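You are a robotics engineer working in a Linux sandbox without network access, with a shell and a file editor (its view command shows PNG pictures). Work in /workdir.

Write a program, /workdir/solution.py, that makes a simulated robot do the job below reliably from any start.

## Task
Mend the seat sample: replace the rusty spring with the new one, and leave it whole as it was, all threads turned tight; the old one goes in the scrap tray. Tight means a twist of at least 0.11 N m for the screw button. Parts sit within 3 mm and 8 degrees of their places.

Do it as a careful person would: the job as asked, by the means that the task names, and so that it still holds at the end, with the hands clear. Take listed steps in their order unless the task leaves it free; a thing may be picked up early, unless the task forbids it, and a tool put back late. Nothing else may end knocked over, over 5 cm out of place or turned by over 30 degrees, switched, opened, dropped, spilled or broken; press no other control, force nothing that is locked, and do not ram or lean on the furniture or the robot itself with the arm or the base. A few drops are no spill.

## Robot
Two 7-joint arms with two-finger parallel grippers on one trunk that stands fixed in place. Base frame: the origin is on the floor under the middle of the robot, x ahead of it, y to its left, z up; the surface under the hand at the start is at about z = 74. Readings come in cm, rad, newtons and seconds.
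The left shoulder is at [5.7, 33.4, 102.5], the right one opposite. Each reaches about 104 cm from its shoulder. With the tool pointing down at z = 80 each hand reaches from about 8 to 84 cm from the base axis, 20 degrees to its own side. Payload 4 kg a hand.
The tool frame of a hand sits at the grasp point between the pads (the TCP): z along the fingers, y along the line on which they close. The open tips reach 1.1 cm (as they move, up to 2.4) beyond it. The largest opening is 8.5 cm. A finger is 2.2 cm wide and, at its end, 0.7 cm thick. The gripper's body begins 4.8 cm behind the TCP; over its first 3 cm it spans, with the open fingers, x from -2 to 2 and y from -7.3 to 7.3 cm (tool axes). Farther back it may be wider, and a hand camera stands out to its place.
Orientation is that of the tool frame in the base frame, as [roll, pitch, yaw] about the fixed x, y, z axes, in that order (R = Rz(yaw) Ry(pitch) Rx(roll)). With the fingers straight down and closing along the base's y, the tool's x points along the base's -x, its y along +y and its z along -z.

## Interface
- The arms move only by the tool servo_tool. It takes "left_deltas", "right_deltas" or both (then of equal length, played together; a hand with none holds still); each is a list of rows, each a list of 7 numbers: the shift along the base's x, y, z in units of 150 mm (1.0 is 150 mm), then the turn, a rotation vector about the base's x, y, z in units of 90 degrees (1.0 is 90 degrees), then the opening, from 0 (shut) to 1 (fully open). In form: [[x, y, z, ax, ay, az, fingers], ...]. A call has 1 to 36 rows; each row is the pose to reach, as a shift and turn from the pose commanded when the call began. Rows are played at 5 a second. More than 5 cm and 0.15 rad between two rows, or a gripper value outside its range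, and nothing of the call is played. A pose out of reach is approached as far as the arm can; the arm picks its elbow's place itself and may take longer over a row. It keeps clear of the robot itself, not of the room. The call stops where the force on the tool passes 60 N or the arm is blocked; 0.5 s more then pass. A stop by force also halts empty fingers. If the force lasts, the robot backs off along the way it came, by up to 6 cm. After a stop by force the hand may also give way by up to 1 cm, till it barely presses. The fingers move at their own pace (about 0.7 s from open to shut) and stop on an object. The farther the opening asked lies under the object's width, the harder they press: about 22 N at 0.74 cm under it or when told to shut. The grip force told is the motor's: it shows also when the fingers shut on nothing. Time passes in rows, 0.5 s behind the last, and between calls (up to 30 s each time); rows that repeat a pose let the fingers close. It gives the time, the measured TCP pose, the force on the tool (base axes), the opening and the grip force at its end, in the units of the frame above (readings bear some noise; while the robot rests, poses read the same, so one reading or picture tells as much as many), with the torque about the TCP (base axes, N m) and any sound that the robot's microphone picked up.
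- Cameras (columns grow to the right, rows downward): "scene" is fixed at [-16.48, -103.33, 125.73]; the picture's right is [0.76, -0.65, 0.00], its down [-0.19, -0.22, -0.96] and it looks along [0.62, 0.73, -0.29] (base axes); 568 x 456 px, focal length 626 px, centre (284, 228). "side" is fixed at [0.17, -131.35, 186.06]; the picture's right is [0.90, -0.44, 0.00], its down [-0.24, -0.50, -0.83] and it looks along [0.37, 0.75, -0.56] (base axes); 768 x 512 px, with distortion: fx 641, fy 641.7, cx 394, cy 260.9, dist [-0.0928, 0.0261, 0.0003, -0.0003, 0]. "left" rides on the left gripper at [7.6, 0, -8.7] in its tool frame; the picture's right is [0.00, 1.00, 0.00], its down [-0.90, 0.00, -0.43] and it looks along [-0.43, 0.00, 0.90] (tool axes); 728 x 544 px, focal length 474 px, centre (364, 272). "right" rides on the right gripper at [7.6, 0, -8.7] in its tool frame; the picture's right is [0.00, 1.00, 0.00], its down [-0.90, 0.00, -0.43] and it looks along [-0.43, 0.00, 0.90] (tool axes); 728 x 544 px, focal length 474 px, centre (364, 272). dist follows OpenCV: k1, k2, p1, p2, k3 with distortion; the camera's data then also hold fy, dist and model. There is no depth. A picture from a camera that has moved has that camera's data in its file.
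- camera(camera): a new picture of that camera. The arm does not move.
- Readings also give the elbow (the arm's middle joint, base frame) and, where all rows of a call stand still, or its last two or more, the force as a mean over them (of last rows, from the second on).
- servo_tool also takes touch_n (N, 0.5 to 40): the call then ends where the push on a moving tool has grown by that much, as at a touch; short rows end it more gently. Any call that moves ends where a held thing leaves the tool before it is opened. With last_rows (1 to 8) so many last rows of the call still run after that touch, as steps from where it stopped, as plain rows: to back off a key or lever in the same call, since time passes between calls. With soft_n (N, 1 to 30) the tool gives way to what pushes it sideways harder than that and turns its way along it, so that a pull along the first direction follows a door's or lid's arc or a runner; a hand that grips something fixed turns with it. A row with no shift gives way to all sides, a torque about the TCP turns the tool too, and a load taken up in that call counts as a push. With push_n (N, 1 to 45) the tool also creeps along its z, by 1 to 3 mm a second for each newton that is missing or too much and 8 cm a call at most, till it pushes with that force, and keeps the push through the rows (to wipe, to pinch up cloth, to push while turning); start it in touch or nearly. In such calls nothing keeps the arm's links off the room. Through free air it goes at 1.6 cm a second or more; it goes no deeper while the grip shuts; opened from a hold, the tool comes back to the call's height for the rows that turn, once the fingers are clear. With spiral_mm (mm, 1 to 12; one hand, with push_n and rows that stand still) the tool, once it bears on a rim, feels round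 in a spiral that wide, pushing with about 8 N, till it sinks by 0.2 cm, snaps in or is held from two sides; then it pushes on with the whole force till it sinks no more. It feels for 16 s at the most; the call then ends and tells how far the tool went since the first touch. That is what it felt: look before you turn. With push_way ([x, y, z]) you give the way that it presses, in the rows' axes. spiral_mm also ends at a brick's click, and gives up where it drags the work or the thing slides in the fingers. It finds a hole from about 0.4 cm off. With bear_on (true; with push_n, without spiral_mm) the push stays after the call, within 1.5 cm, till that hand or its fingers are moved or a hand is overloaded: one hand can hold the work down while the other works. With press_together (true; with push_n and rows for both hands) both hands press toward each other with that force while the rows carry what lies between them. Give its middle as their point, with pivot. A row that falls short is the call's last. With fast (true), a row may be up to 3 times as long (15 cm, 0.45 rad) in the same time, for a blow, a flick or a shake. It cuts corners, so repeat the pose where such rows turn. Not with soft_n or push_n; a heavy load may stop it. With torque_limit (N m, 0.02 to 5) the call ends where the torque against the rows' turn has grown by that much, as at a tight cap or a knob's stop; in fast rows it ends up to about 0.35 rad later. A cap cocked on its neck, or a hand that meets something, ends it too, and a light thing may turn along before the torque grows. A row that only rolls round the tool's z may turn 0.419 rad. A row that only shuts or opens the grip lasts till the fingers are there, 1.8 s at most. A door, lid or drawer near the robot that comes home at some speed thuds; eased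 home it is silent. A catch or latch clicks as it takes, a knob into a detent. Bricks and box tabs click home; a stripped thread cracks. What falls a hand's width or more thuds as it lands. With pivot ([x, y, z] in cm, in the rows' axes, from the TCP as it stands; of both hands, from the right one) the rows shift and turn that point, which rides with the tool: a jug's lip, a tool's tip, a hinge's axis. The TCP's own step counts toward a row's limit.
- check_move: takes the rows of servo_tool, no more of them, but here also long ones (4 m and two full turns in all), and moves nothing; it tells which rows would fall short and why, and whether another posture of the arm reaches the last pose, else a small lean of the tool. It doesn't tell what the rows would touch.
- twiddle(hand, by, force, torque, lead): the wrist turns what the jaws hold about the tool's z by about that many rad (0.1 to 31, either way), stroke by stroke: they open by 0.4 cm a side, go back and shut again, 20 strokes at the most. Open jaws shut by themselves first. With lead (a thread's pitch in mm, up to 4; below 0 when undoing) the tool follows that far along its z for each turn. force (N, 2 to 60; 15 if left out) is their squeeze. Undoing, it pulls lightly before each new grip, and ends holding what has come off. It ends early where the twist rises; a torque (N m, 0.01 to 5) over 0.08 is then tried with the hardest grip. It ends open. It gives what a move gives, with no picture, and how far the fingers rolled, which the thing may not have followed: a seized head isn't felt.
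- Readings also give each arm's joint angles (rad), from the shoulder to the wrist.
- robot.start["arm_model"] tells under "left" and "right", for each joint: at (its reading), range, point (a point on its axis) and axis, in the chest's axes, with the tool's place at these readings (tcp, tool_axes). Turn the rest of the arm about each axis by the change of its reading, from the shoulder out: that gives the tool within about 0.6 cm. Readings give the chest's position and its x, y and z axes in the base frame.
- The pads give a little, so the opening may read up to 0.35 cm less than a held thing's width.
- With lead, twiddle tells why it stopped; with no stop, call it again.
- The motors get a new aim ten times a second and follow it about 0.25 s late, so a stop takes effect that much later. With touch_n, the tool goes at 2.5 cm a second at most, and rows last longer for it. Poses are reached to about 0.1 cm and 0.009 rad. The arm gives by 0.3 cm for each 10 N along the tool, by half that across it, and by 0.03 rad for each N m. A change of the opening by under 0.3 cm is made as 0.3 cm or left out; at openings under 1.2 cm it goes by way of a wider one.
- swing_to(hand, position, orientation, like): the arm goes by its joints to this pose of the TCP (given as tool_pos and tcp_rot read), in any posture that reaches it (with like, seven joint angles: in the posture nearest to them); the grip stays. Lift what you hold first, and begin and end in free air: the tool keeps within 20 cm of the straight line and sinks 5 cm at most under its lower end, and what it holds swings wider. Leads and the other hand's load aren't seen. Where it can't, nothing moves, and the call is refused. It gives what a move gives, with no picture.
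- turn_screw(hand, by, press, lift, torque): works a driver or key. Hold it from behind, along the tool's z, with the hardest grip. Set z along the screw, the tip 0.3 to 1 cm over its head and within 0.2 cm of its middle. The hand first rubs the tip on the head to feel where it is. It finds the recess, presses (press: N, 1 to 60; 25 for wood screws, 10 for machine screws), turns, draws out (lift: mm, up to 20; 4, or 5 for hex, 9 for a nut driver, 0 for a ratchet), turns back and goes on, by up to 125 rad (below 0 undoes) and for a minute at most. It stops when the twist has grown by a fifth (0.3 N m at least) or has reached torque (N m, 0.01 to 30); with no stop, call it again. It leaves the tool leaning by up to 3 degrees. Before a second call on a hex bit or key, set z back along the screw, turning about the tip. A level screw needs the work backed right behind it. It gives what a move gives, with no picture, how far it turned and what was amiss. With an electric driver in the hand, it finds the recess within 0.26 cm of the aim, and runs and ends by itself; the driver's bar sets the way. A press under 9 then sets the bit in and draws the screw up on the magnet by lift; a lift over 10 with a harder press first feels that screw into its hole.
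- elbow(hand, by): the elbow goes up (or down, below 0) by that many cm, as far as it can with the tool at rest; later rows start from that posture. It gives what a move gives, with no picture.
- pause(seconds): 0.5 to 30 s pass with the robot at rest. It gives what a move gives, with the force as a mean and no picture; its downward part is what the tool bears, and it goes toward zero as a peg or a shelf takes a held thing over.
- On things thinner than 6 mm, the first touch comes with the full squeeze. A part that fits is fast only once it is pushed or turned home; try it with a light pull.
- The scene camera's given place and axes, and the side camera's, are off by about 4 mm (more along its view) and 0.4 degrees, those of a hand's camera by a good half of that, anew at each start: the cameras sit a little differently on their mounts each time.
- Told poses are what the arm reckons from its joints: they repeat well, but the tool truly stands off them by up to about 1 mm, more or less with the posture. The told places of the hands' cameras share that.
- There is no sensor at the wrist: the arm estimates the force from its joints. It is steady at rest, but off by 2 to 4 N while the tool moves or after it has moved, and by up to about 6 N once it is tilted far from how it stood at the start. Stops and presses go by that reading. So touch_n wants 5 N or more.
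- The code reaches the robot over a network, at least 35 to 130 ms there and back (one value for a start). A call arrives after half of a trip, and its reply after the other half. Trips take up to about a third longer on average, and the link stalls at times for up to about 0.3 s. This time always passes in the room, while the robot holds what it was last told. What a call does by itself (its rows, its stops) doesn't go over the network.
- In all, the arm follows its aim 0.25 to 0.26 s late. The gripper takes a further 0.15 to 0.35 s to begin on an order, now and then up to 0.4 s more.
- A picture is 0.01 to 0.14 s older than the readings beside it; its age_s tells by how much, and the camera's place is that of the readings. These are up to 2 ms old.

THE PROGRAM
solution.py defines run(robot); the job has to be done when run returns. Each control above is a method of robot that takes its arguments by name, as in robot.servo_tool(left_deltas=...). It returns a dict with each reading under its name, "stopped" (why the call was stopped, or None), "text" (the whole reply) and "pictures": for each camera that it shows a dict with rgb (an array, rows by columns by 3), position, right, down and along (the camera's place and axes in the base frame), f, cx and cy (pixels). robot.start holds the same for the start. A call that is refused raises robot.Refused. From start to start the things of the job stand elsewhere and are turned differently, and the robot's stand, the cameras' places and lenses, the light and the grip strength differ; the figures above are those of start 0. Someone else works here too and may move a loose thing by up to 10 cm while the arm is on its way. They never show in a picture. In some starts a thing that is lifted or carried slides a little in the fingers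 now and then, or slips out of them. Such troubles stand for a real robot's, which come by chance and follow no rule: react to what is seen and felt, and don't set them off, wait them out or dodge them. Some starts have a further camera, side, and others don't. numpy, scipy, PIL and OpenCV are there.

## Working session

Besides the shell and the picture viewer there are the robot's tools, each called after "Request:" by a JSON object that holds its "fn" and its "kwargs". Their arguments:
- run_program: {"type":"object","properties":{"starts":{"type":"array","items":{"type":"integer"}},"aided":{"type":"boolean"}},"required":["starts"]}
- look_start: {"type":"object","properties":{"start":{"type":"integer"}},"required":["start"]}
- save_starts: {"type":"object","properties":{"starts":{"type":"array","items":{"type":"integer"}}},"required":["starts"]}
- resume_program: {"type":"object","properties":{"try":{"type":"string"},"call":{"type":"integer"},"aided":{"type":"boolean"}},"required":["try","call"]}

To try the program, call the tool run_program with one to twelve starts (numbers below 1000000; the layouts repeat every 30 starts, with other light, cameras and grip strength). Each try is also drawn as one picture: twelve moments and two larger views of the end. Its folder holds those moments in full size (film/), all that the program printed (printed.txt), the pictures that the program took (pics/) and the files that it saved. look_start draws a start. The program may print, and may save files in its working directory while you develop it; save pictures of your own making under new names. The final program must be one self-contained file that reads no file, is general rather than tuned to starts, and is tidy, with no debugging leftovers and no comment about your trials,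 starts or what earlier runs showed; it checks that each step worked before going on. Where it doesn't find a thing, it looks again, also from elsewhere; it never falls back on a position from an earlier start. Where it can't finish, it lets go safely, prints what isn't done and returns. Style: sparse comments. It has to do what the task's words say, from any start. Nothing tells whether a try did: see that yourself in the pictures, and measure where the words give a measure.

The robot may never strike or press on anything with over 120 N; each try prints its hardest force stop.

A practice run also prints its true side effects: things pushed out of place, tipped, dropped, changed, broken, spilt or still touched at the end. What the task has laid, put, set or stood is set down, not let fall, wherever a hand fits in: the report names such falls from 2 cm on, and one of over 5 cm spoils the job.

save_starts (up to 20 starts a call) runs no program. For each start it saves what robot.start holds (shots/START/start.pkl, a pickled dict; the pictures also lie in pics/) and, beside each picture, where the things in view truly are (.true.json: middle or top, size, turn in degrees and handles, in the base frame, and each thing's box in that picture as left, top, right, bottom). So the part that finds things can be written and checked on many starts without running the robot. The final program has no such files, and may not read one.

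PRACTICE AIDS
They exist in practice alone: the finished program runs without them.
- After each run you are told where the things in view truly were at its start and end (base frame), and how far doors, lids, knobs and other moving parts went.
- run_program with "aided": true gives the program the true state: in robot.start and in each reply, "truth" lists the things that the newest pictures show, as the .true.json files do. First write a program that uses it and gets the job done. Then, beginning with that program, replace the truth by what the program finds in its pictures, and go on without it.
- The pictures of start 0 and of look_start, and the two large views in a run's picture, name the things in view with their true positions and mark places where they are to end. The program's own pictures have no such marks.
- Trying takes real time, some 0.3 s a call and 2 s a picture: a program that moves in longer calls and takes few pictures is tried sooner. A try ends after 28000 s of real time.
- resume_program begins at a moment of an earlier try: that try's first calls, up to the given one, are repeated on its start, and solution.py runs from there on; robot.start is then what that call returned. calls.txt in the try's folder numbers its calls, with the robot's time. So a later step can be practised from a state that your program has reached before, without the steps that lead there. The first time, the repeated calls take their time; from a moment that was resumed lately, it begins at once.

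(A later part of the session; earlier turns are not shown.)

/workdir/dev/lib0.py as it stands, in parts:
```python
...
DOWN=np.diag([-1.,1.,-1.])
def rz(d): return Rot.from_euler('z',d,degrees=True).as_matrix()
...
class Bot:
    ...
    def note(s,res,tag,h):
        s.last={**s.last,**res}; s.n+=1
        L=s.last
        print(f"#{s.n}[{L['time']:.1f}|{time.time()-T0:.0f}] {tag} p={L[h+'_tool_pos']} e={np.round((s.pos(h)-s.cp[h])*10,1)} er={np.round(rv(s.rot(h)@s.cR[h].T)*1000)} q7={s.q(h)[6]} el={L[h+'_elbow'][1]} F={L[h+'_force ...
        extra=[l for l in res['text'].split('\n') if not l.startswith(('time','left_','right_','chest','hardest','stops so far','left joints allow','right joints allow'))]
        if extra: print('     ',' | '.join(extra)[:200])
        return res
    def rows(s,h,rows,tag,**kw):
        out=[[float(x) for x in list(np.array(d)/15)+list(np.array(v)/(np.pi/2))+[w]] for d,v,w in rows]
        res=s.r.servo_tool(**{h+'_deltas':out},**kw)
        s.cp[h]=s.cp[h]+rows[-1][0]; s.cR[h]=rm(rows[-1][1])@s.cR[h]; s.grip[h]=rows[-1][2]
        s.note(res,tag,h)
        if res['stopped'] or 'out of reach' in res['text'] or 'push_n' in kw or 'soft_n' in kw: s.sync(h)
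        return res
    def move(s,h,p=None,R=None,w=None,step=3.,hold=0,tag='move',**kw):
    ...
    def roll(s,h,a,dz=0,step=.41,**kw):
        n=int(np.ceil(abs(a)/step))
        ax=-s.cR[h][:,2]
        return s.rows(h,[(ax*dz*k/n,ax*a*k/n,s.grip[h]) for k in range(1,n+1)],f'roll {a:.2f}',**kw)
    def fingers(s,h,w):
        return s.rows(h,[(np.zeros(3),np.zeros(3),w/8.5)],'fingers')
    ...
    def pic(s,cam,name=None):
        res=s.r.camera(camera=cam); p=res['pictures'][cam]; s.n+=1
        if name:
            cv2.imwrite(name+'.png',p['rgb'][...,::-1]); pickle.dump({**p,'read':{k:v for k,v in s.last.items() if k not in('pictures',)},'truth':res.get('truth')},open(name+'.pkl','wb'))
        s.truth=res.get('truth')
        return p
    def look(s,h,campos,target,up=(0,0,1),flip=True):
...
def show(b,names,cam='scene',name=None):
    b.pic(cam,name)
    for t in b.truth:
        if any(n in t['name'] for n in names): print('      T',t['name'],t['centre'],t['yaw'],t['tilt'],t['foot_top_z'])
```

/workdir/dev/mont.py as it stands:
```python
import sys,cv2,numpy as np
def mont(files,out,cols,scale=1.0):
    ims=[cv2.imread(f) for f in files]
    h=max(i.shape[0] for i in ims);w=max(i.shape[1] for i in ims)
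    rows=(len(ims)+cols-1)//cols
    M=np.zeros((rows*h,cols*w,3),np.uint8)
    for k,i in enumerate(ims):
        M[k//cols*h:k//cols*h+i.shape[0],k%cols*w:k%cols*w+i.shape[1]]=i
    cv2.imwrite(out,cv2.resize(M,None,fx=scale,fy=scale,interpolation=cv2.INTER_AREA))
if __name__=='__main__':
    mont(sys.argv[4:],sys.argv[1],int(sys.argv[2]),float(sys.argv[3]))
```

Request:
{"fn": "resume_program", "kwargs": {"try": "009_start0", "call": 194, "aided": true}}

```text
start 0: the program ran to its end; ended at 486 s after 66 calls; force stops 0; side effects: none; picture: runs/011_start0/film.png
truly, at the start (base frame, cm): frame block middle [60.5, 21.3, 77.9], turned -90.0 degrees; frame block middle [60.5, -4.3, 77.9], turned -90.0 degrees; seat slat middle [60.5, 8.5, 80.1], turned -90.0 degrees; spring middle [60.5, 16.6, 83.2], turned -90.0 degrees; spring middle [58.0, 32.7, 77.0], turned 35.0 degrees; spring middle [60.5, 5.8, 83.2], turned -90.0 degrees; spring middle [60.5, 0.4, 83.2], turned -90.0 degrees; edge foam block middle [60.5, 21.3, 83.2], turned -90.0 degrees; edge foam block middle [60.5, -4.3, 83.2], turned -90.0 degrees; felt pad middle [60.5, 8.5, 86.8], turned -90.0 degrees; firm foam pad middle [60.5, 8.5, 88.3], turned -90.0 degrees; soft foam pad middle [60.5, 8.5, 90.0], turned -90.0 degrees; cover pad middle [60.5, 8.5, 91.7], turned -90.0 degrees; screw button middle [60.5, 21.3, 93.4], turned -90.0 degrees; screw button middle [60.5, -4.3, 93.4], turned -90.0 degrees; rusty spring middle [60.5, 11.2, 83.2], turned -90.0 degrees
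truly, at the end (base frame, cm): frame block middle [60.5, 21.4, 77.9], turned -90.0 degrees; frame block middle [60.5, -4.2, 77.9], turned -90.0 degrees; seat slat middle [60.6, 8.6, 80.1], turned -90.0 degrees; spring middle [60.6, 16.7, 83.2], turned -90.0 degrees; spring middle [60.5, 11.2, 83.2], turned 124.0 degrees; spring middle [60.6, 5.9, 83.2], turned -90.0 degrees; spring middle [60.6, 0.5, 83.2], turned -90.0 degrees; edge foam block middle [60.6, 21.4, 83.2], turned -90.0 degrees; edge foam block middle [60.6, -4.2, 83.2], turned -90.0 degrees; felt pad middle [45.0, 8.5, 79.8], turned -90.0 degrees; firm foam pad middle [45.0, 8.6, 78.3], turned -90.0 degrees; soft foam pad middle [44.9, 8.5, 76.6], turned -90.0 degrees; cover pad middle [45.0, 8.5, 74.9], turned -90.0 degrees; screw button middle [50.1, 32.3, 74.9], turned 131.0 degrees; screw button middle [47.9, 28.0, 74.9], turned 120.0 degrees; rusty spring middle [48.5, -18.5, 77.4], turned -90.0 degrees
```

```bash
cd /workdir; cat runs/011*/log.txt | grep -v 'stopped in row' | sed 's/ \+/ /g;s/T=\[[^]]*\]//;s/er=\[[^]]*\]//' | cut -c1-200 | awk 'NR>4'; cd runs/011*;  python3 ../../dev/mont.py /tmp/m1.png 4 0.66 s0.png s1.png s3.png s4.png s5.png peg1.png n0.png n1.png n2.png n3.png n4.png n5.png
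```

```text
#4[413.0|349] move p=[60.49, 11.24, 100.07] e=[-0.1 0.4 0.7]  q7=1.117 el=25.31 F=[-1.5, -1.7, -0.9]  w=7.52 gf=0.1 
#6[414.9|351] move p=[60.54, 11.26, 84.1] e=[0.4 0.6 1. ]  q7=1.084 el=24.5 F=[-0.2, -0.7, 1.5]  w=7.52 gf=0.1 
#8[416.9|354] fingers p=[60.53, 11.24, 84.06] e=[0.3 0.4 0.6]  q7=1.084 el=24.5 F=[0.3, -0.3, 0.9]  w=4.96 gf=17.5 
#10[419.0|357] move p=[60.54, 11.26, 85.61] e=[0.4 0.6 1.1]  q7=1.086 el=24.63 F=[-0.2, -1.7, -1.9]  w=4.96 gf=17.6 
#11[420.6|358] move p=[60.45, 11.25, 99.53] e=[-0.5 0.5 0.3]  q7=1.11 el=25.51 F=[0.3, 0.5, -1.8]  w=4.96 gf=17.6 
#13[423.5|361] move p=[48.49, -18.47, 98.99] e=[-0.1 0.3 -0.1]  q7=0.66 el=6.29 F=[-0.2, -0.9, -0.1]  w=4.96 gf=17.1 
#15[425.5|363] move p=[48.61, -18.47, 79.64] e=[1.1 0.3 1.4]  q7=0.618 el=5.98 F=[0.5, -1.3, -0.4]  w=4.96 gf=16.9 
#16[427.6|365] move p=[48.56, -18.45, 78.25] e=[ 0.6 0.5 12.5]  q7=0.616 el=5.8 F=[-0.1, -2.1, 0.5]  w=4.96 gf=16.8 STOP
#17[429.0|366] fingers p=[48.56, -18.45, 78.25] e=[0. 0. 0.]  q7=0.616 el=5.8 F=[0.2, -2.3, 0.0]  w=6.99 gf=0.0 
#18[430.5|367] move p=[48.46, -18.46, 88.2] e=[-1. -0.1 -0.5]  q7=0.628 el=7.0 F=[0.1, -1.5, -1.1]  w=6.99 gf=0.2 
#20[432.0|368] move p=[48.46, -18.48, 99.96] e=[-0.4 0.2 -0.4]  q7=0.665 el=6.09 F=[0.3, -1.4, -1.9]  w=6.99 gf=0.1 
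#21[435.1|370] move p=[60.41, 17.04, 99.95] e=[-0.9 0.4 -0.5]  q7=1.206 el=28.9 F=[0.3, -1.8, 0.2]  w=6.99 gf=0.2 
#23[436.0|371] move p=[60.46, 17.04, 97.08] e=[-0.4 0.4 0.8]  q7=1.196 el=28.79 F=[0.5, -0.8, 1.6]  w=6.99 gf=0.1 
#25[437.1|372] move p=[60.4, 16.99, 100.06] e=[-1. -0.1 0.6]  q7=1.201 el=28.9 F=[-0.6, -0.1, -0.4]  w=6.99 gf=0.1 
#26[440.2|373] move p=[57.97, 32.71, 100.03] e=[-0.3 0.1 0.3]  q7=2.885 el=41.19 F=[-0.3, -1.3, -1.7]  w=6.99 gf=0.0 
#27[441.6|374] move p=[57.9, 32.65, 87.94] e=[-1. -0.5 -0.6]  q7=2.82 el=41.9 F=[0.1, -1.3, 0.1]  w=7.52 gf=0.1 
#29[443.1|376] move p=[57.9, 32.67, 77.73] e=[-1. -0.3 -0.7]  q7=2.747 el=42.09 F=[0.3, -1.8, 0.5]  w=7.52 gf=0.1 
#31[445.1|378] fingers p=[57.9, 32.71, 77.83] e=[-1. 0.1 0.3]  q7=2.747 el=42.09 F=[-0.5, -1.0, -0.9]  w=4.87 gf=12.8 
#33[447.4|380] move p=[57.92, 32.72, 99.99] e=[-0.8 0.2 -0.1]  q7=2.892 el=40.99 F=[0.8, -1.2, -1.6]  w=4.87 gf=12.8 
#34[450.6|382] move p=[60.5, 11.16, 99.95] e=[ 0. -0.4 -0.5]  q7=1.108 el=25.7 F=[0.1, -1.1, -0.7]  w=4.87 gf=12.8 
#36[452.3|384] move p=[60.49, 11.18, 86.04] e=[-0.1 -0.2 0.4]  q7=1.08 el=25.08 F=[0.6, -1.2, 0.7]  w=4.87 gf=12.4 
#38[453.1|386] OFF 0 0 p=[60.49, 11.2, 85.48] e=[-0.1 0. -0.2]  q7=1.079 el=25.08 F=[0.2, -0.7, 0.2]  w=4.87 gf=12.9 
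#39[456.7|389] move p=[60.45, 11.24, 84.04] e=[-0.5 0.4 5.4]  q7=1.075 el=24.98 F=[0.2, -0.4, 0.5]  w=4.87 gf=12.9 STOP
[([60.5, 16.6, 83.2], 0), ([60.4, 11.3, 83.2], 0), ([60.5, 5.8, 83.2], 0)]
#41[457.5|391] OFF 0.1 0 p=[60.6, 11.23, 85.54] e=[0. 0.3 0.4]  q7=1.08 el=25.09 F=[-0.3, 0.2, -1.2]  w=4.87 gf=13.1 
#42[460.9|395] move p=[60.59, 11.18, 84.03] e=[-0.1 -0.2 5.3]  q7=1.075 el=24.92 F=[-0.8, -0.5, 1.0]  w=4.87 gf=12.7 STOP
[([60.5, 16.6, 83.2], 0), ([60.6, 11.2, 83.2], 0), ([60.5, 5.8, 83.2], 0)]
#44[461.7|397] move p=[60.61, 11.17, 85.58] e=[ 0.2 -0.1 0.5]  q7=1.079 el=25.09 F=[-0.7, -1.6, -1.4]  w=4.87 gf=12.4 
#45[462.5|397] OFF 0 0.15 p=[60.53, 11.33, 85.54] e=[ 0.3 -0.2 0.4]  q7=1.068 el=25.02 F=[-0.3, 0.1, -0.1]  w=4.87 gf=12.8 
#46[466.0|402] move p=[60.51, 11.36, 84.06] e=[0.1 0.1 5.6]  q7=1.066 el=24.9 F=[0.2, -0.8, -0.1]  w=4.87 gf=12.5 STOP
[([60.5, 16.7, 83.2], 0), ([60.5, 11.4, 83.2], 0), ([60.5, 5.9, 83.2], 0)]
#48[466.9|404] move p=[60.51, 11.39, 85.49] e=[ 0. 0.3 -0.7]  q7=1.07 el=25.11 F=[0.0, -1.3, -0.1]  w=4.87 gf=12.9 
#49[467.6|405] OFF 0.2 0 p=[60.63, 11.16, 85.44] e=[-0.7 -0.4 -0.6]  q7=1.075 el=24.98 F=[-0.4, -0.3, -0.8]  w=4.87 gf=13.0 
#50[469.9|409] move p=[60.63, 11.19, 84.75] e=[-0.7 -0.1 12.5]  q7=1.073 el=24.92 F=[0.2, -1.5, -0.9]  w=4.87 gf=13.6 STOP
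[([60.6, 16.7, 83.2], 0), ([60.6, 11.2, 83.9], 0), ([60.6, 5.9, 83.2], 0)]
#52[470.8|411] move p=[60.67, 11.18, 86.24] e=[ 0.4 -0.1 -0.1]  q7=1.077 el=25.1 F=[-0.2, -1.5, -1.9]  w=4.87 gf=13.0 
#53[471.5|412] OFF 0.3 0 p=[60.89, 11.13, 85.53] e=[ 0.9 -0.7 0.3]  q7=1.082 el=25.19 F=[0.0, -1.4, -1.5]  w=4.87 gf=12.8 
#54[473.6|415] move p=[60.9, 11.16, 84.94] e=[ 1. -0.4 14.4]  q7=1.082 el=25.11 F=[1.8, -0.7, 1.6]  w=4.87 gf=12.7 STOP
[([60.6, 16.7, 83.2], 0), ([60.9, 11.2, 84.1], 0), ([60.6, 5.9, 83.2], 0)]
#56[474.5|417] move p=[60.84, 11.19, 86.44] e=[-0.6 0.3 0. ]  q7=1.084 el=25.29 F=[0.5, -0.8, -1.3]  w=4.87 gf=13.3 
#57[475.4|417] OFF 0.45 0 p=[60.92, 11.27, 85.49] e=[-0.3 0.7 -0.1]  q7=1.073 el=25.12 F=[0.8, -1.1, -0.6]  w=4.87 gf=12.3 
#58[477.7|421] move p=[60.92, 11.19, 84.94] e=[-0.3 -0.1 14.4]  q7=1.068 el=25.02 F=[1.2, -0.9, -0.6]  w=4.87 gf=12.8 STOP
[([60.6, 16.7, 83.2], 0), ([60.9, 11.2, 84.1], 0), ([60.6, 5.9, 83.2], 0)]
#60[478.6|423] move p=[60.93, 11.23, 86.42] e=[ 0.1 0.4 -0.2]  q7=1.07 el=25.1 F=[-0.5, -2.3, -1.1]  w=4.87 gf=12.6 
#61[479.3|424] OFF 0 0 p=[60.47, 11.23, 85.45] e=[-0.3 0.3 -0.5]  q7=1.079 el=25.3 F=[1.0, -0.8, -0.7]  w=4.87 gf=12.9 
#62[482.6|428] move p=[60.53, 11.22, 84.07] e=[0.3 0.2 5.7]  q7=1.075 el=25.1 F=[-0.5, -0.4, 0.6]  w=4.87 gf=12.0 STOP
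[([60.6, 16.7, 83.2], 0), ([60.5, 11.2, 83.2], 0), ([60.6, 5.9, 83.2], 0)]
#64[484.1|431] fingers p=[60.54, 11.22, 84.07] e=[0.1 0. 0. ]  q7=1.075 el=25.1 F=[-0.2, -0.5, 0.1]  w=7.08 gf=0.1 
#65[485.7|432] move p=[60.46, 11.22, 98.13] e=[-0.7 0. 0.6]  q7=1.103 el=26.1 F=[0.2, 0.4, 0.1]  w=7.08 gf=0.1 
[([60.6, 16.7, 83.2], 0), ([60.5, 11.2, 83.2], 0), ([60.6, 5.9, 83.2], 0), ([60.6, 0.5, 83.2], 0)]
```

View /tmp/m1.png

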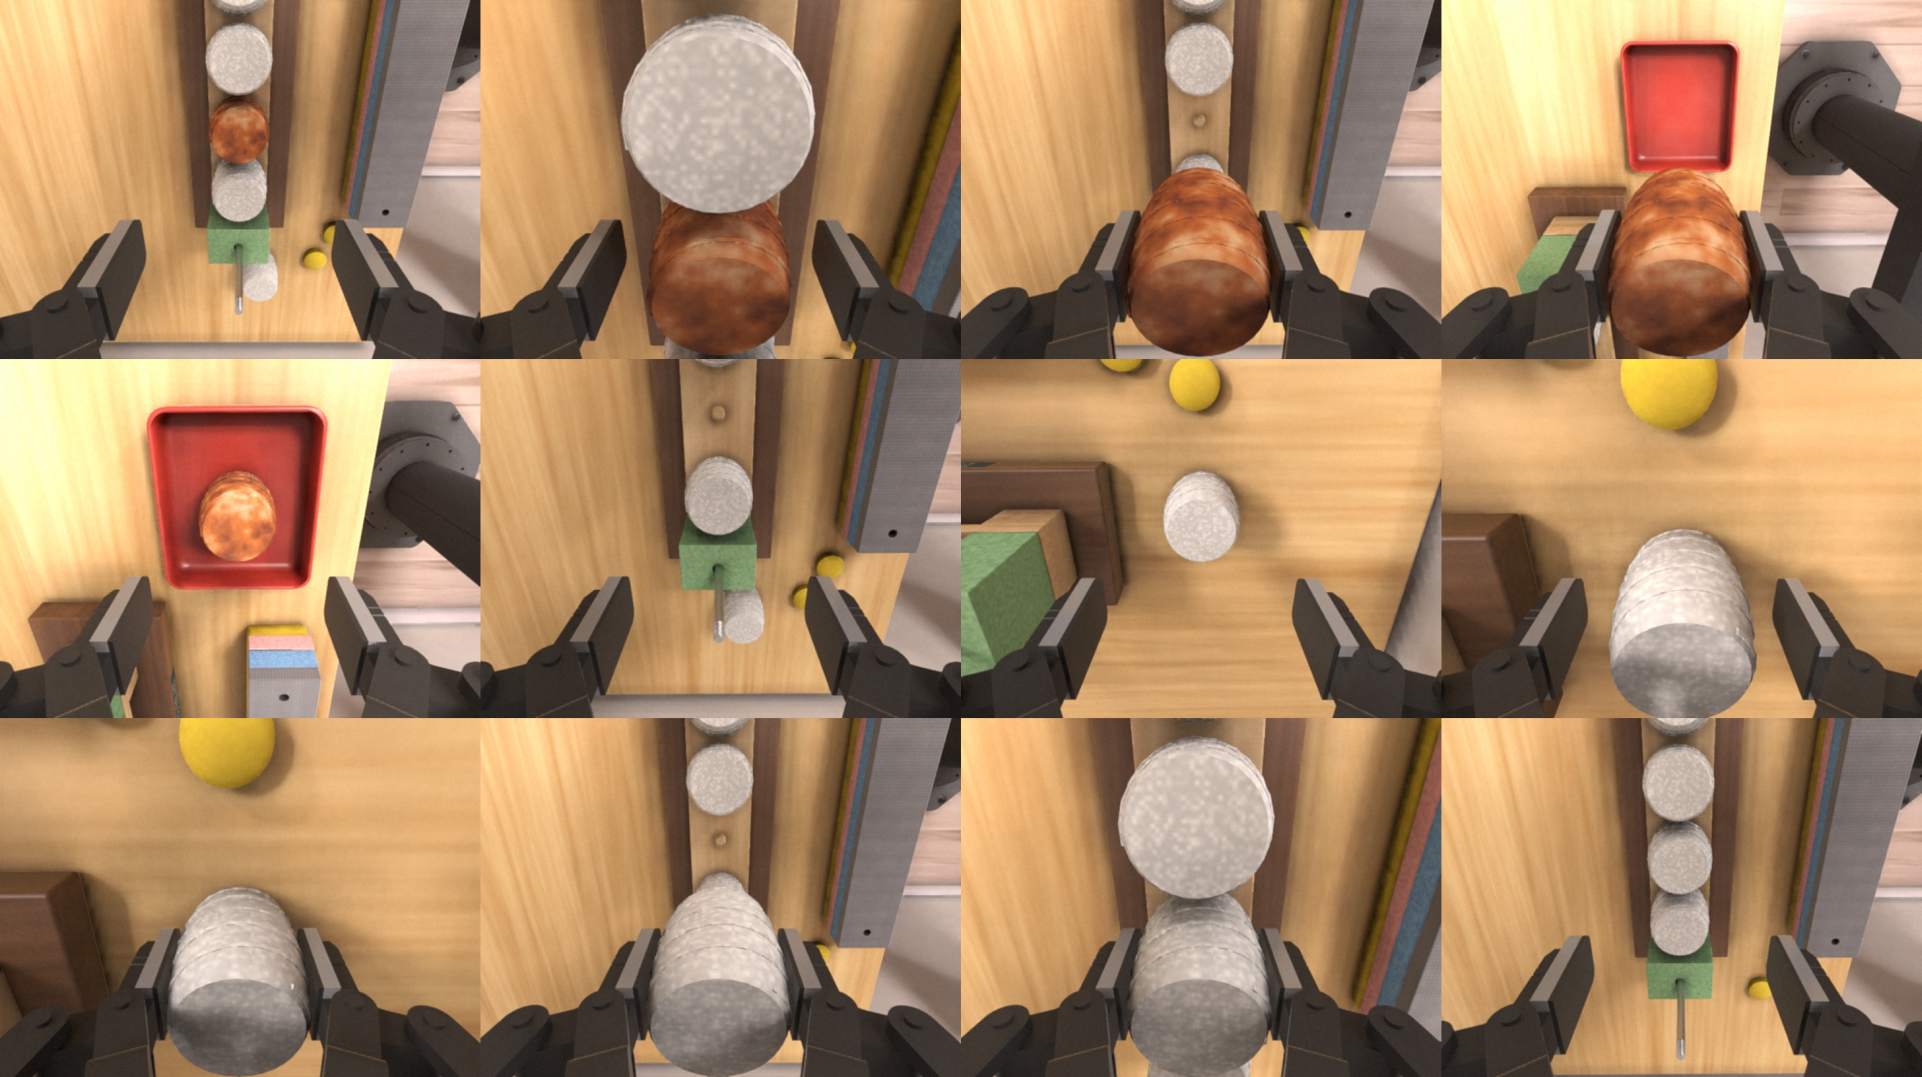

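```bash
cd /workdir
cat > dev/e9.py <<'E'
def run(robot):
    b=Bot(robot); h='left'
    b.move('right',[45,-16,108],rz(-20)@DOWN)
    b.move(h,[60.5,21.3,102],rz(180-.01)@DOWN,w=4.2)
    b.move(h,[60.5,21.3,95.25]); b.fingers(h,0)
    for k in range(4):
        b.rows(h,[(np.zeros(3),np.array([0,0,.04]),0)]*4,'undo'); show(b,['button'],h)
    for k in range(14):
        b.rows(h,[(np.zeros(3),np.array([0,0,-.05]),0)]*4,'tight'); show(b,['button'],h)
    b.fingers(h,4.2)
    for t in (.3,.5,.8,1.5):
        b.note(robot.twiddle(hand=h,by=2,force=40,torque=t,lead=1.0),'twiddle %.1f'%t,h); show(b,['button'],h)
    b.move(h,[60.5,21.3,104],w=0)
    b.move(h,[50,12,104],rz(90)@DOWN); b.move(h,[53,8.5,77.3]); 
    b.move(h,[56,8.5,77.3],touch_n=25,step=.3); show(b,['slat'])
    b.move(h,[50,8.5,79]); b.move(h,[50,12,104],w=8.5)
    p,R=b.look('right',np.array([42,-22,116.]),(50,12,112))
    b.move('right',p,R); b.pic('right','g0')
    b.roll(h,-np.pi/2); b.pic('right','g1')
E
cat dev/lib0.py dev/e9.py > solution.py
```

```text
(no output)
```

Request:
{"fn": "run_program", "kwargs": {"starts": [4], "aided": true}}

```text
start 4: the program ran to its end; ended at 116 s after 60 calls; force stops 0; side effects: none; picture: runs/012_start4/film.png
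truly, at the start (base frame, cm): frame block middle [60.5, 21.3, 77.9], turned -90.0 degrees; frame block middle [60.5, -4.3, 77.9], turned -90.0 degrees; seat slat middle [60.5, 8.5, 80.1], turned -90.0 degrees; spring middle [60.5, 16.6, 83.2], turned -90.0 degrees; spring middle [53.8, 34.9, 77.0], turned -165.0 degrees; spring middle [60.5, 5.8, 83.2], turned -90.0 degrees; spring middle [60.5, 0.4, 83.2], turned -90.0 degrees; edge foam block middle [60.5, 21.3, 83.2], turned -90.0 degrees; edge foam block middle [60.5, -4.3, 83.2], turned -90.0 degrees; felt pad middle [60.5, 8.5, 86.8], turned -90.0 degrees; firm foam pad middle [60.5, 8.5, 88.3], turned -90.0 degrees; soft foam pad middle [60.5, 8.5, 90.0], turned -90.0 degrees; cover pad middle [60.5, 8.5, 91.7], turned -90.0 degrees; screw button middle [60.5, 21.3, 93.4], turned -90.0 degrees; screw button middle [60.5, -4.3, 93.4], turned -90.0 degrees; rusty spring middle [60.5, 11.2, 83.2], turned -90.0 degrees
truly, at the end (base frame, cm): frame block middle [61.3, 21.2, 77.9], turned -89.0 degrees; frame block middle [62.0, -4.4, 77.9], turned -89.0 degrees; seat slat middle [61.6, 8.4, 80.1], turned -89.0 degrees; spring middle [61.4, 16.5, 83.1], turned -88.0 degrees; spring middle [53.8, 34.9, 77.0], turned -165.0 degrees; spring middle [61.7, 5.7, 83.1], turned -89.0 degrees; spring middle [61.8, 0.3, 83.2], turned -89.0 degrees; edge foam block middle [61.2, 21.2, 83.1], turned -88.0 degrees; edge foam block middle [62.0, -4.4, 83.2], turned -89.0 degrees; felt pad middle [61.6, 8.4, 86.8], turned -88.0 degrees; firm foam pad middle [61.6, 8.4, 88.2], turned -89.0 degrees; soft foam pad middle [61.6, 8.4, 89.9], turned -89.0 degrees; cover pad middle [61.6, 8.4, 91.6], turned -88.0 degrees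; screw button middle [61.3, 21.2, 93.4], turned 82.0 degrees; screw button middle [61.9, -4.4, 93.4], turned -88.0 degrees; rusty spring middle [61.7, 11.1, 83.1], turned -86.0 degrees
```

```bash
cd /workdir; cat runs/012*/log.txt | grep -v -e '-4.3, 93.4' | sed 's/ \+/ /g;s/p=\[[^]]*\]//;s/q7=.*el=[^ ]*//;s/T screw button//' | cut -c1-200 | awk 'NR>3'; cd runs/012*;  python3 ../../dev/mont.py /tmp/m1.png 2 1 g0.png g1.png
```

```text
#4[9.7|10] fingers  e=[ 0. -0.2 -0.2] er=[ 2. 5. -2.]  F=[1.4, 1.3, -1.1] T=[-0.17, 0.03, 0.11] w=3.09 gf=37.8 
#5[11.2|13] undo  e=[ 0.1 -0.3 -0.2] er=[ 1. 5. -7.]  F=[2.1, -0.2, -0.6] T=[0.05, 0.16, 0.13] w=3.09 gf=37.4 
  [60.5, 21.3, 93.4] -88.0 0 [92.6, 94.3]
#7[12.7|18] undo  e=[ 0.1 -0.2 -0.2] er=[ 1. 5. -2.]  F=[0.9, 0.1, -0.5] T=[0.07, 0.04, 0.11] w=3.09 gf=37.6 
  [60.5, 21.3, 93.4] -85.0 0 [92.6, 94.3]
#9[14.2|24] undo  e=[ 0.1 -0.3 -0.2] er=[ 1. 5. -6.]  F=[2.1, 0.7, 0.8] T=[-0.15, 0.17, 0.2] w=3.09 gf=37.9 
  [60.5, 21.3, 93.5] -83.0 0 [92.6, 94.3]
#11[15.7|30] undo  e=[ 0.1 -0.3 -0.2] er=[ 1. 5. -1.]  F=[0.7, -0.1, 0.0] T=[0.16, 0.0, 0.23] w=3.09 gf=37.8 
  [60.5, 21.3, 93.5] -81.0 0 [92.6, 94.3]
#13[17.2|36] tight  e=[ 0.1 -0.3 -0.2] er=[1. 5. 7.]  F=[0.1, 0.7, -0.7] T=[-0.02, -0.16, 0.31] w=3.09 gf=38.3 
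  [60.5, 21.3, 93.5] -83.0 0 [92.6, 94.3]
#15[18.7|42] tight  e=[ 0.1 -0.3 -0.2] er=[1. 5. 6.]  F=[0.6, 0.6, -0.6] T=[-0.08, -0.09, 0.26] w=3.09 gf=37.7 
  [60.5, 21.3, 93.4] -86.0 0 [92.6, 94.3]
#17[20.2|47] tight  e=[ 0.1 -0.2 -0.2] er=[2. 5. 6.]  F=[2.3, 0.1, -0.4] T=[-0.07, 0.18, 0.17] w=3.09 gf=37.7 
  [60.5, 21.3, 93.4] -89.0 0 [92.6, 94.3]
#19[21.7|53] tight  e=[ 0. -0.2 -0.2] er=[2. 5. 5.]  F=[1.2, -0.1, 0.7] T=[0.17, 0.06, 0.21] w=3.09 gf=37.3 
  [60.5, 21.3, 93.4] -92.0 0 [92.6, 94.3]
#21[23.2|59] tight  e=[ 0. -0.2 -0.2] er=[2. 5. 5.]  F=[2.0, -0.4, -0.1] T=[0.17, 0.24, 0.19] w=3.09 gf=38.0 
  [60.5, 21.3, 93.4] -95.0 0 [92.6, 94.3]
#23[24.7|64] tight  e=[ 0. -0.2 -0.2] er=[2. 2. 0.]  F=[1.3, 0.9, -1.1] T=[0.07, 0.13, 0.24] w=3.09 gf=38.2 
  [60.5, 21.3, 93.4] -98.0 0 [92.6, 94.3]
#25[26.2|69] tight  e=[ 0. -0.2 -0.2] er=[2. 2. 5.]  F=[1.2, -0.3, -1.0] T=[0.01, 0.11, 0.36] w=3.09 gf=38.1 
  [60.5, 21.3, 93.4] -101.0 0 [92.6, 94.3]
#27[27.7|74] tight  e=[ 0. -0.2 -0.2] er=[2. 2. 1.]  F=[1.4, 0.4, -0.6] T=[0.0, 0.0, 0.1] w=3.09 gf=37.7 
  [60.5, 21.3, 93.4] -104.0 0 [92.6, 94.3]
#29[29.2|79] tight  e=[ 0. -0.2 -0.2] er=[2. 1. 0.]  F=[-0.1, -0.7, -0.1] T=[0.34, -0.12, 0.15] w=3.09 gf=38.0 
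  [60.5, 21.3, 93.4] -107.0 0 [92.6, 94.3]
#31[30.7|84] tight  e=[ 0. -0.2 -0.2] er=[2. 1. 5.]  F=[0.0, 2.0, 0.0] T=[-0.2, -0.19, 0.15] w=3.09 gf=38.0 
  [60.5, 21.3, 93.4] -109.0 0 [92.6, 94.3]
#33[32.3|89] tight  e=[ 0. -0.2 -0.3] er=[2. 1. 4.]  F=[1.8, 1.6, -0.4] T=[-0.04, 0.17, 0.25] w=3.09 gf=37.9 
  [60.5, 21.3, 93.4] -112.0 0 [92.6, 94.3]
#35[33.8|95] tight  e=[ 0. -0.2 -0.3] er=[2. 1. 3.]  F=[2.6, 0.8, 0.1] T=[-0.21, 0.28, 0.2] w=3.09 gf=37.5 
  [60.5, 21.3, 93.4] -115.0 0 [92.6, 94.3]
#37[35.3|101] tight  e=[ 0. -0.2 -0.3] er=[2. 0. 3.]  F=[1.0, 1.3, 0.6] T=[-0.11, 0.18, 0.09] w=3.09 gf=37.7 
  [60.5, 21.3, 93.4] -118.0 0 [92.6, 94.3]
#39[36.8|106] tight  e=[ 0. -0.2 -0.3] er=[3. 0. 2.]  F=[2.3, 1.7, -0.6] T=[-0.3, 0.34, 0.16] w=3.09 gf=37.8 
  [60.5, 21.3, 93.4] -121.0 0 [92.6, 94.3]
#41[37.9|109] fingers  e=[ 0. -0.2 -0.3] er=[3. 0. 2.]  F=[2.1, 1.6, -0.6] T=[-0.23, 0.33, 0.09] w=4.2 gf=0.1 
#42[47.4|133] twiddle 0.3  e=[ 0.1 -0.2 -0.6] er=[ 4. -2. -2003.]  F=[0.4, 0.5, -0.5] T=[-0.08, 0.01, 0.12] w=4.59 gf=0.0 
 fingers rolled: 2.007 | strokes: 2
  [60.5, 21.3, 93.4] 125.0 0 [92.5, 94.3]
#44[62.6|165] twiddle 0.5  e=[ 0.2 -0.2 -0.4] er=[ 2. 4. -1779.]  F=[2.4, 0.3, -1.2] T=[0.03, 0.29, 0.12] w=4.65 gf=0.1 STOP
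 fingers rolled: 0.541 | strokes: 2 | stopped: the twist at the wrist rose to the torque asked for
  [60.5, 21.3, 93.4] 83.0 0 [92.5, 94.3]
#46[79.3|221] twiddle 0.8  e=[0.4 0.3 0.2] er=[ 1. 4. -1631.]  F=[0.4, -0.8, -1.5] T=[0.17, -0.05, 0.01] w=4.56 gf=0.1 STOP
 fingers rolled: 0.838 | strokes: 2 | stopped: the twist at the wrist rose to the torque asked for
  [60.5, 21.3, 93.4] 81.0 0 [92.5, 94.3]
#48[97.2|275] twiddle 1.5  e=[-0.1 0. 0.1] er=[ 7. 6. -2546.]  F=[1.7, 0.1, -1.0] T=[0.06, 0.18, -0.01] w=4.41 gf=0.1 
 fingers rolled: 2.007 | strokes: 2
  [60.5, 21.3, 93.4] 81.0 0 [92.5, 94.3]
#50[99.1|278] move  e=[-0.6 -0.5 0.4] er=[ 10. 2. -2544.]  F=[1.0, 0.8, -3.4] T=[0.03, -0.03, 0.0] w=0.0 gf=26.8 
#51[101.3|280] move  e=[-0.4 -0.1 -0.1] er=[ 14. -6. -2541.]  F=[3.0, 1.8, -1.1] T=[-0.13, 0.29, 0.16] w=0.0 gf=27.6 
#52[103.9|285] move  e=[-2.6 -1.7 2.2] er=[ 39. -6. -2544.]  F=[-5.2, 0.7, 6.5] T=[0.07, -0.69, 0.42] w=0.0 gf=27.4 
#53[106.6|296] move  e=[-17.8 -6. 2.1] er=[ 91. -21. -2544.]  F=[-4.8, -0.4, 0.0] T=[0.06, -0.42, 0.11] w=0.0 gf=27.1 STOP
 stopped in row 10 (left hand): the force on the tool changed by as much as was asked; the commanded pose now lies on the row's line, as far along as the tool got
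 T seat slat [61.6, 8.4, 80.1] -89.0 0 [79.2, 81.1]
#55[107.7|299] move  e=[3.4 1.9 2.1] er=[-0. 9. -2.]  F=[2.8, 0.8, 0.2] T=[0.12, 0.36, -0.01] w=0.0 gf=27.2 
#56[110.1|301] move  e=[3.2 0.7 3.4] er=[-3. 8. -3.]  F=[1.0, 0.5, -1.3] T=[-0.19, 0.03, -0.01] w=8.52 gf=0.0 
#57[114.4|304] move  e=[ 0.2 -0.5 0.1] er=[ 1. 2. -0.]  F=[0.8, 0.8, -0.6] T=[0.17, 0.07, -0.07] w=8.52 gf=0.0 
#59[116.0|307] roll -1.57  e=[1.8 0.8 0.9] er=[ -83. -1. 1261.]  F=[0.9, 1.0, -0.5] T=[-0.12, 0.06, 0.09] w=8.52 gf=0.1 
 left hand out of reach, approached as far as the arm can: row 1 (row 1: joint 6, 7 at its end (1 is at the shoulder); short by 0.1 cm and 0.087 rad)
```

View /tmp/m1.png

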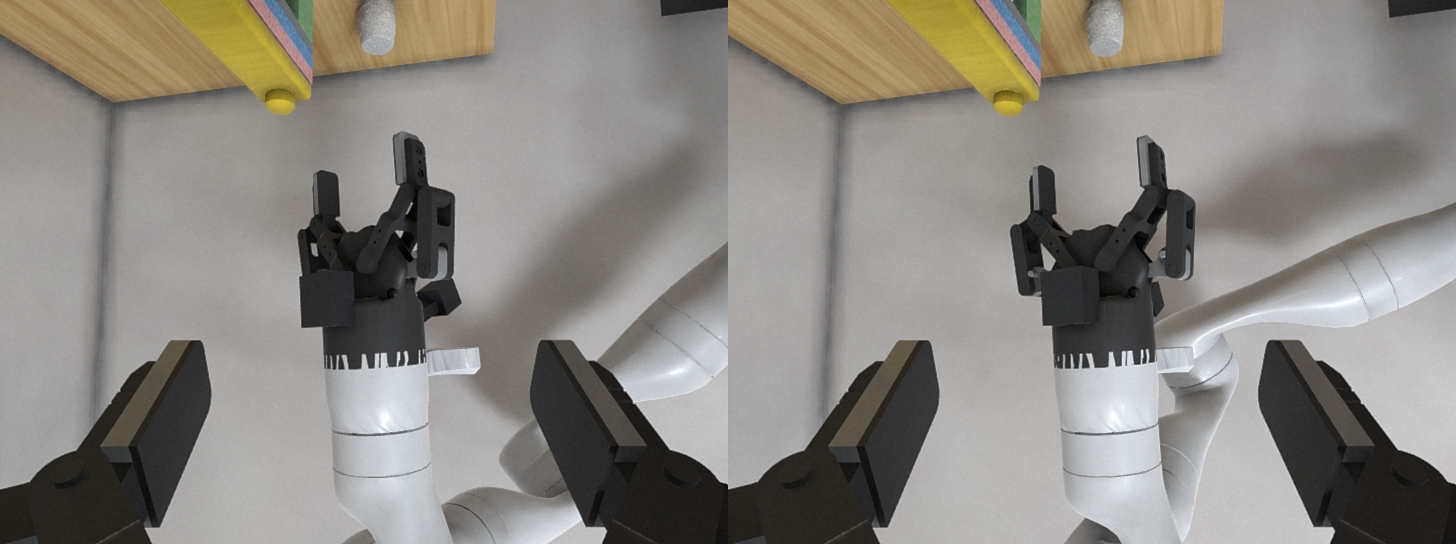

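```bash
cd /workdir
python3 - <<'E'
import cv2,numpy as np
ims=[cv2.imread(f'shots/{s}/pics/000_left.png') for s in (2,13)]
def g(i): return (255*(i/255.)**.6).astype(np.uint8)
a=cv2.resize(g(ims[0][310:544,0:260]),None,fx=3.5,fy=3.5,interpolation=cv2.INTER_CUBIC)
b=cv2.resize(g(ims[1][310:544,468:728]),None,fx=3.5,fy=3.5,interpolation=cv2.INTER_CUBIC)
cv2.imwrite('/tmp/m1.png',np.hstack([a,b]))
E
```

```text
(no output)
```

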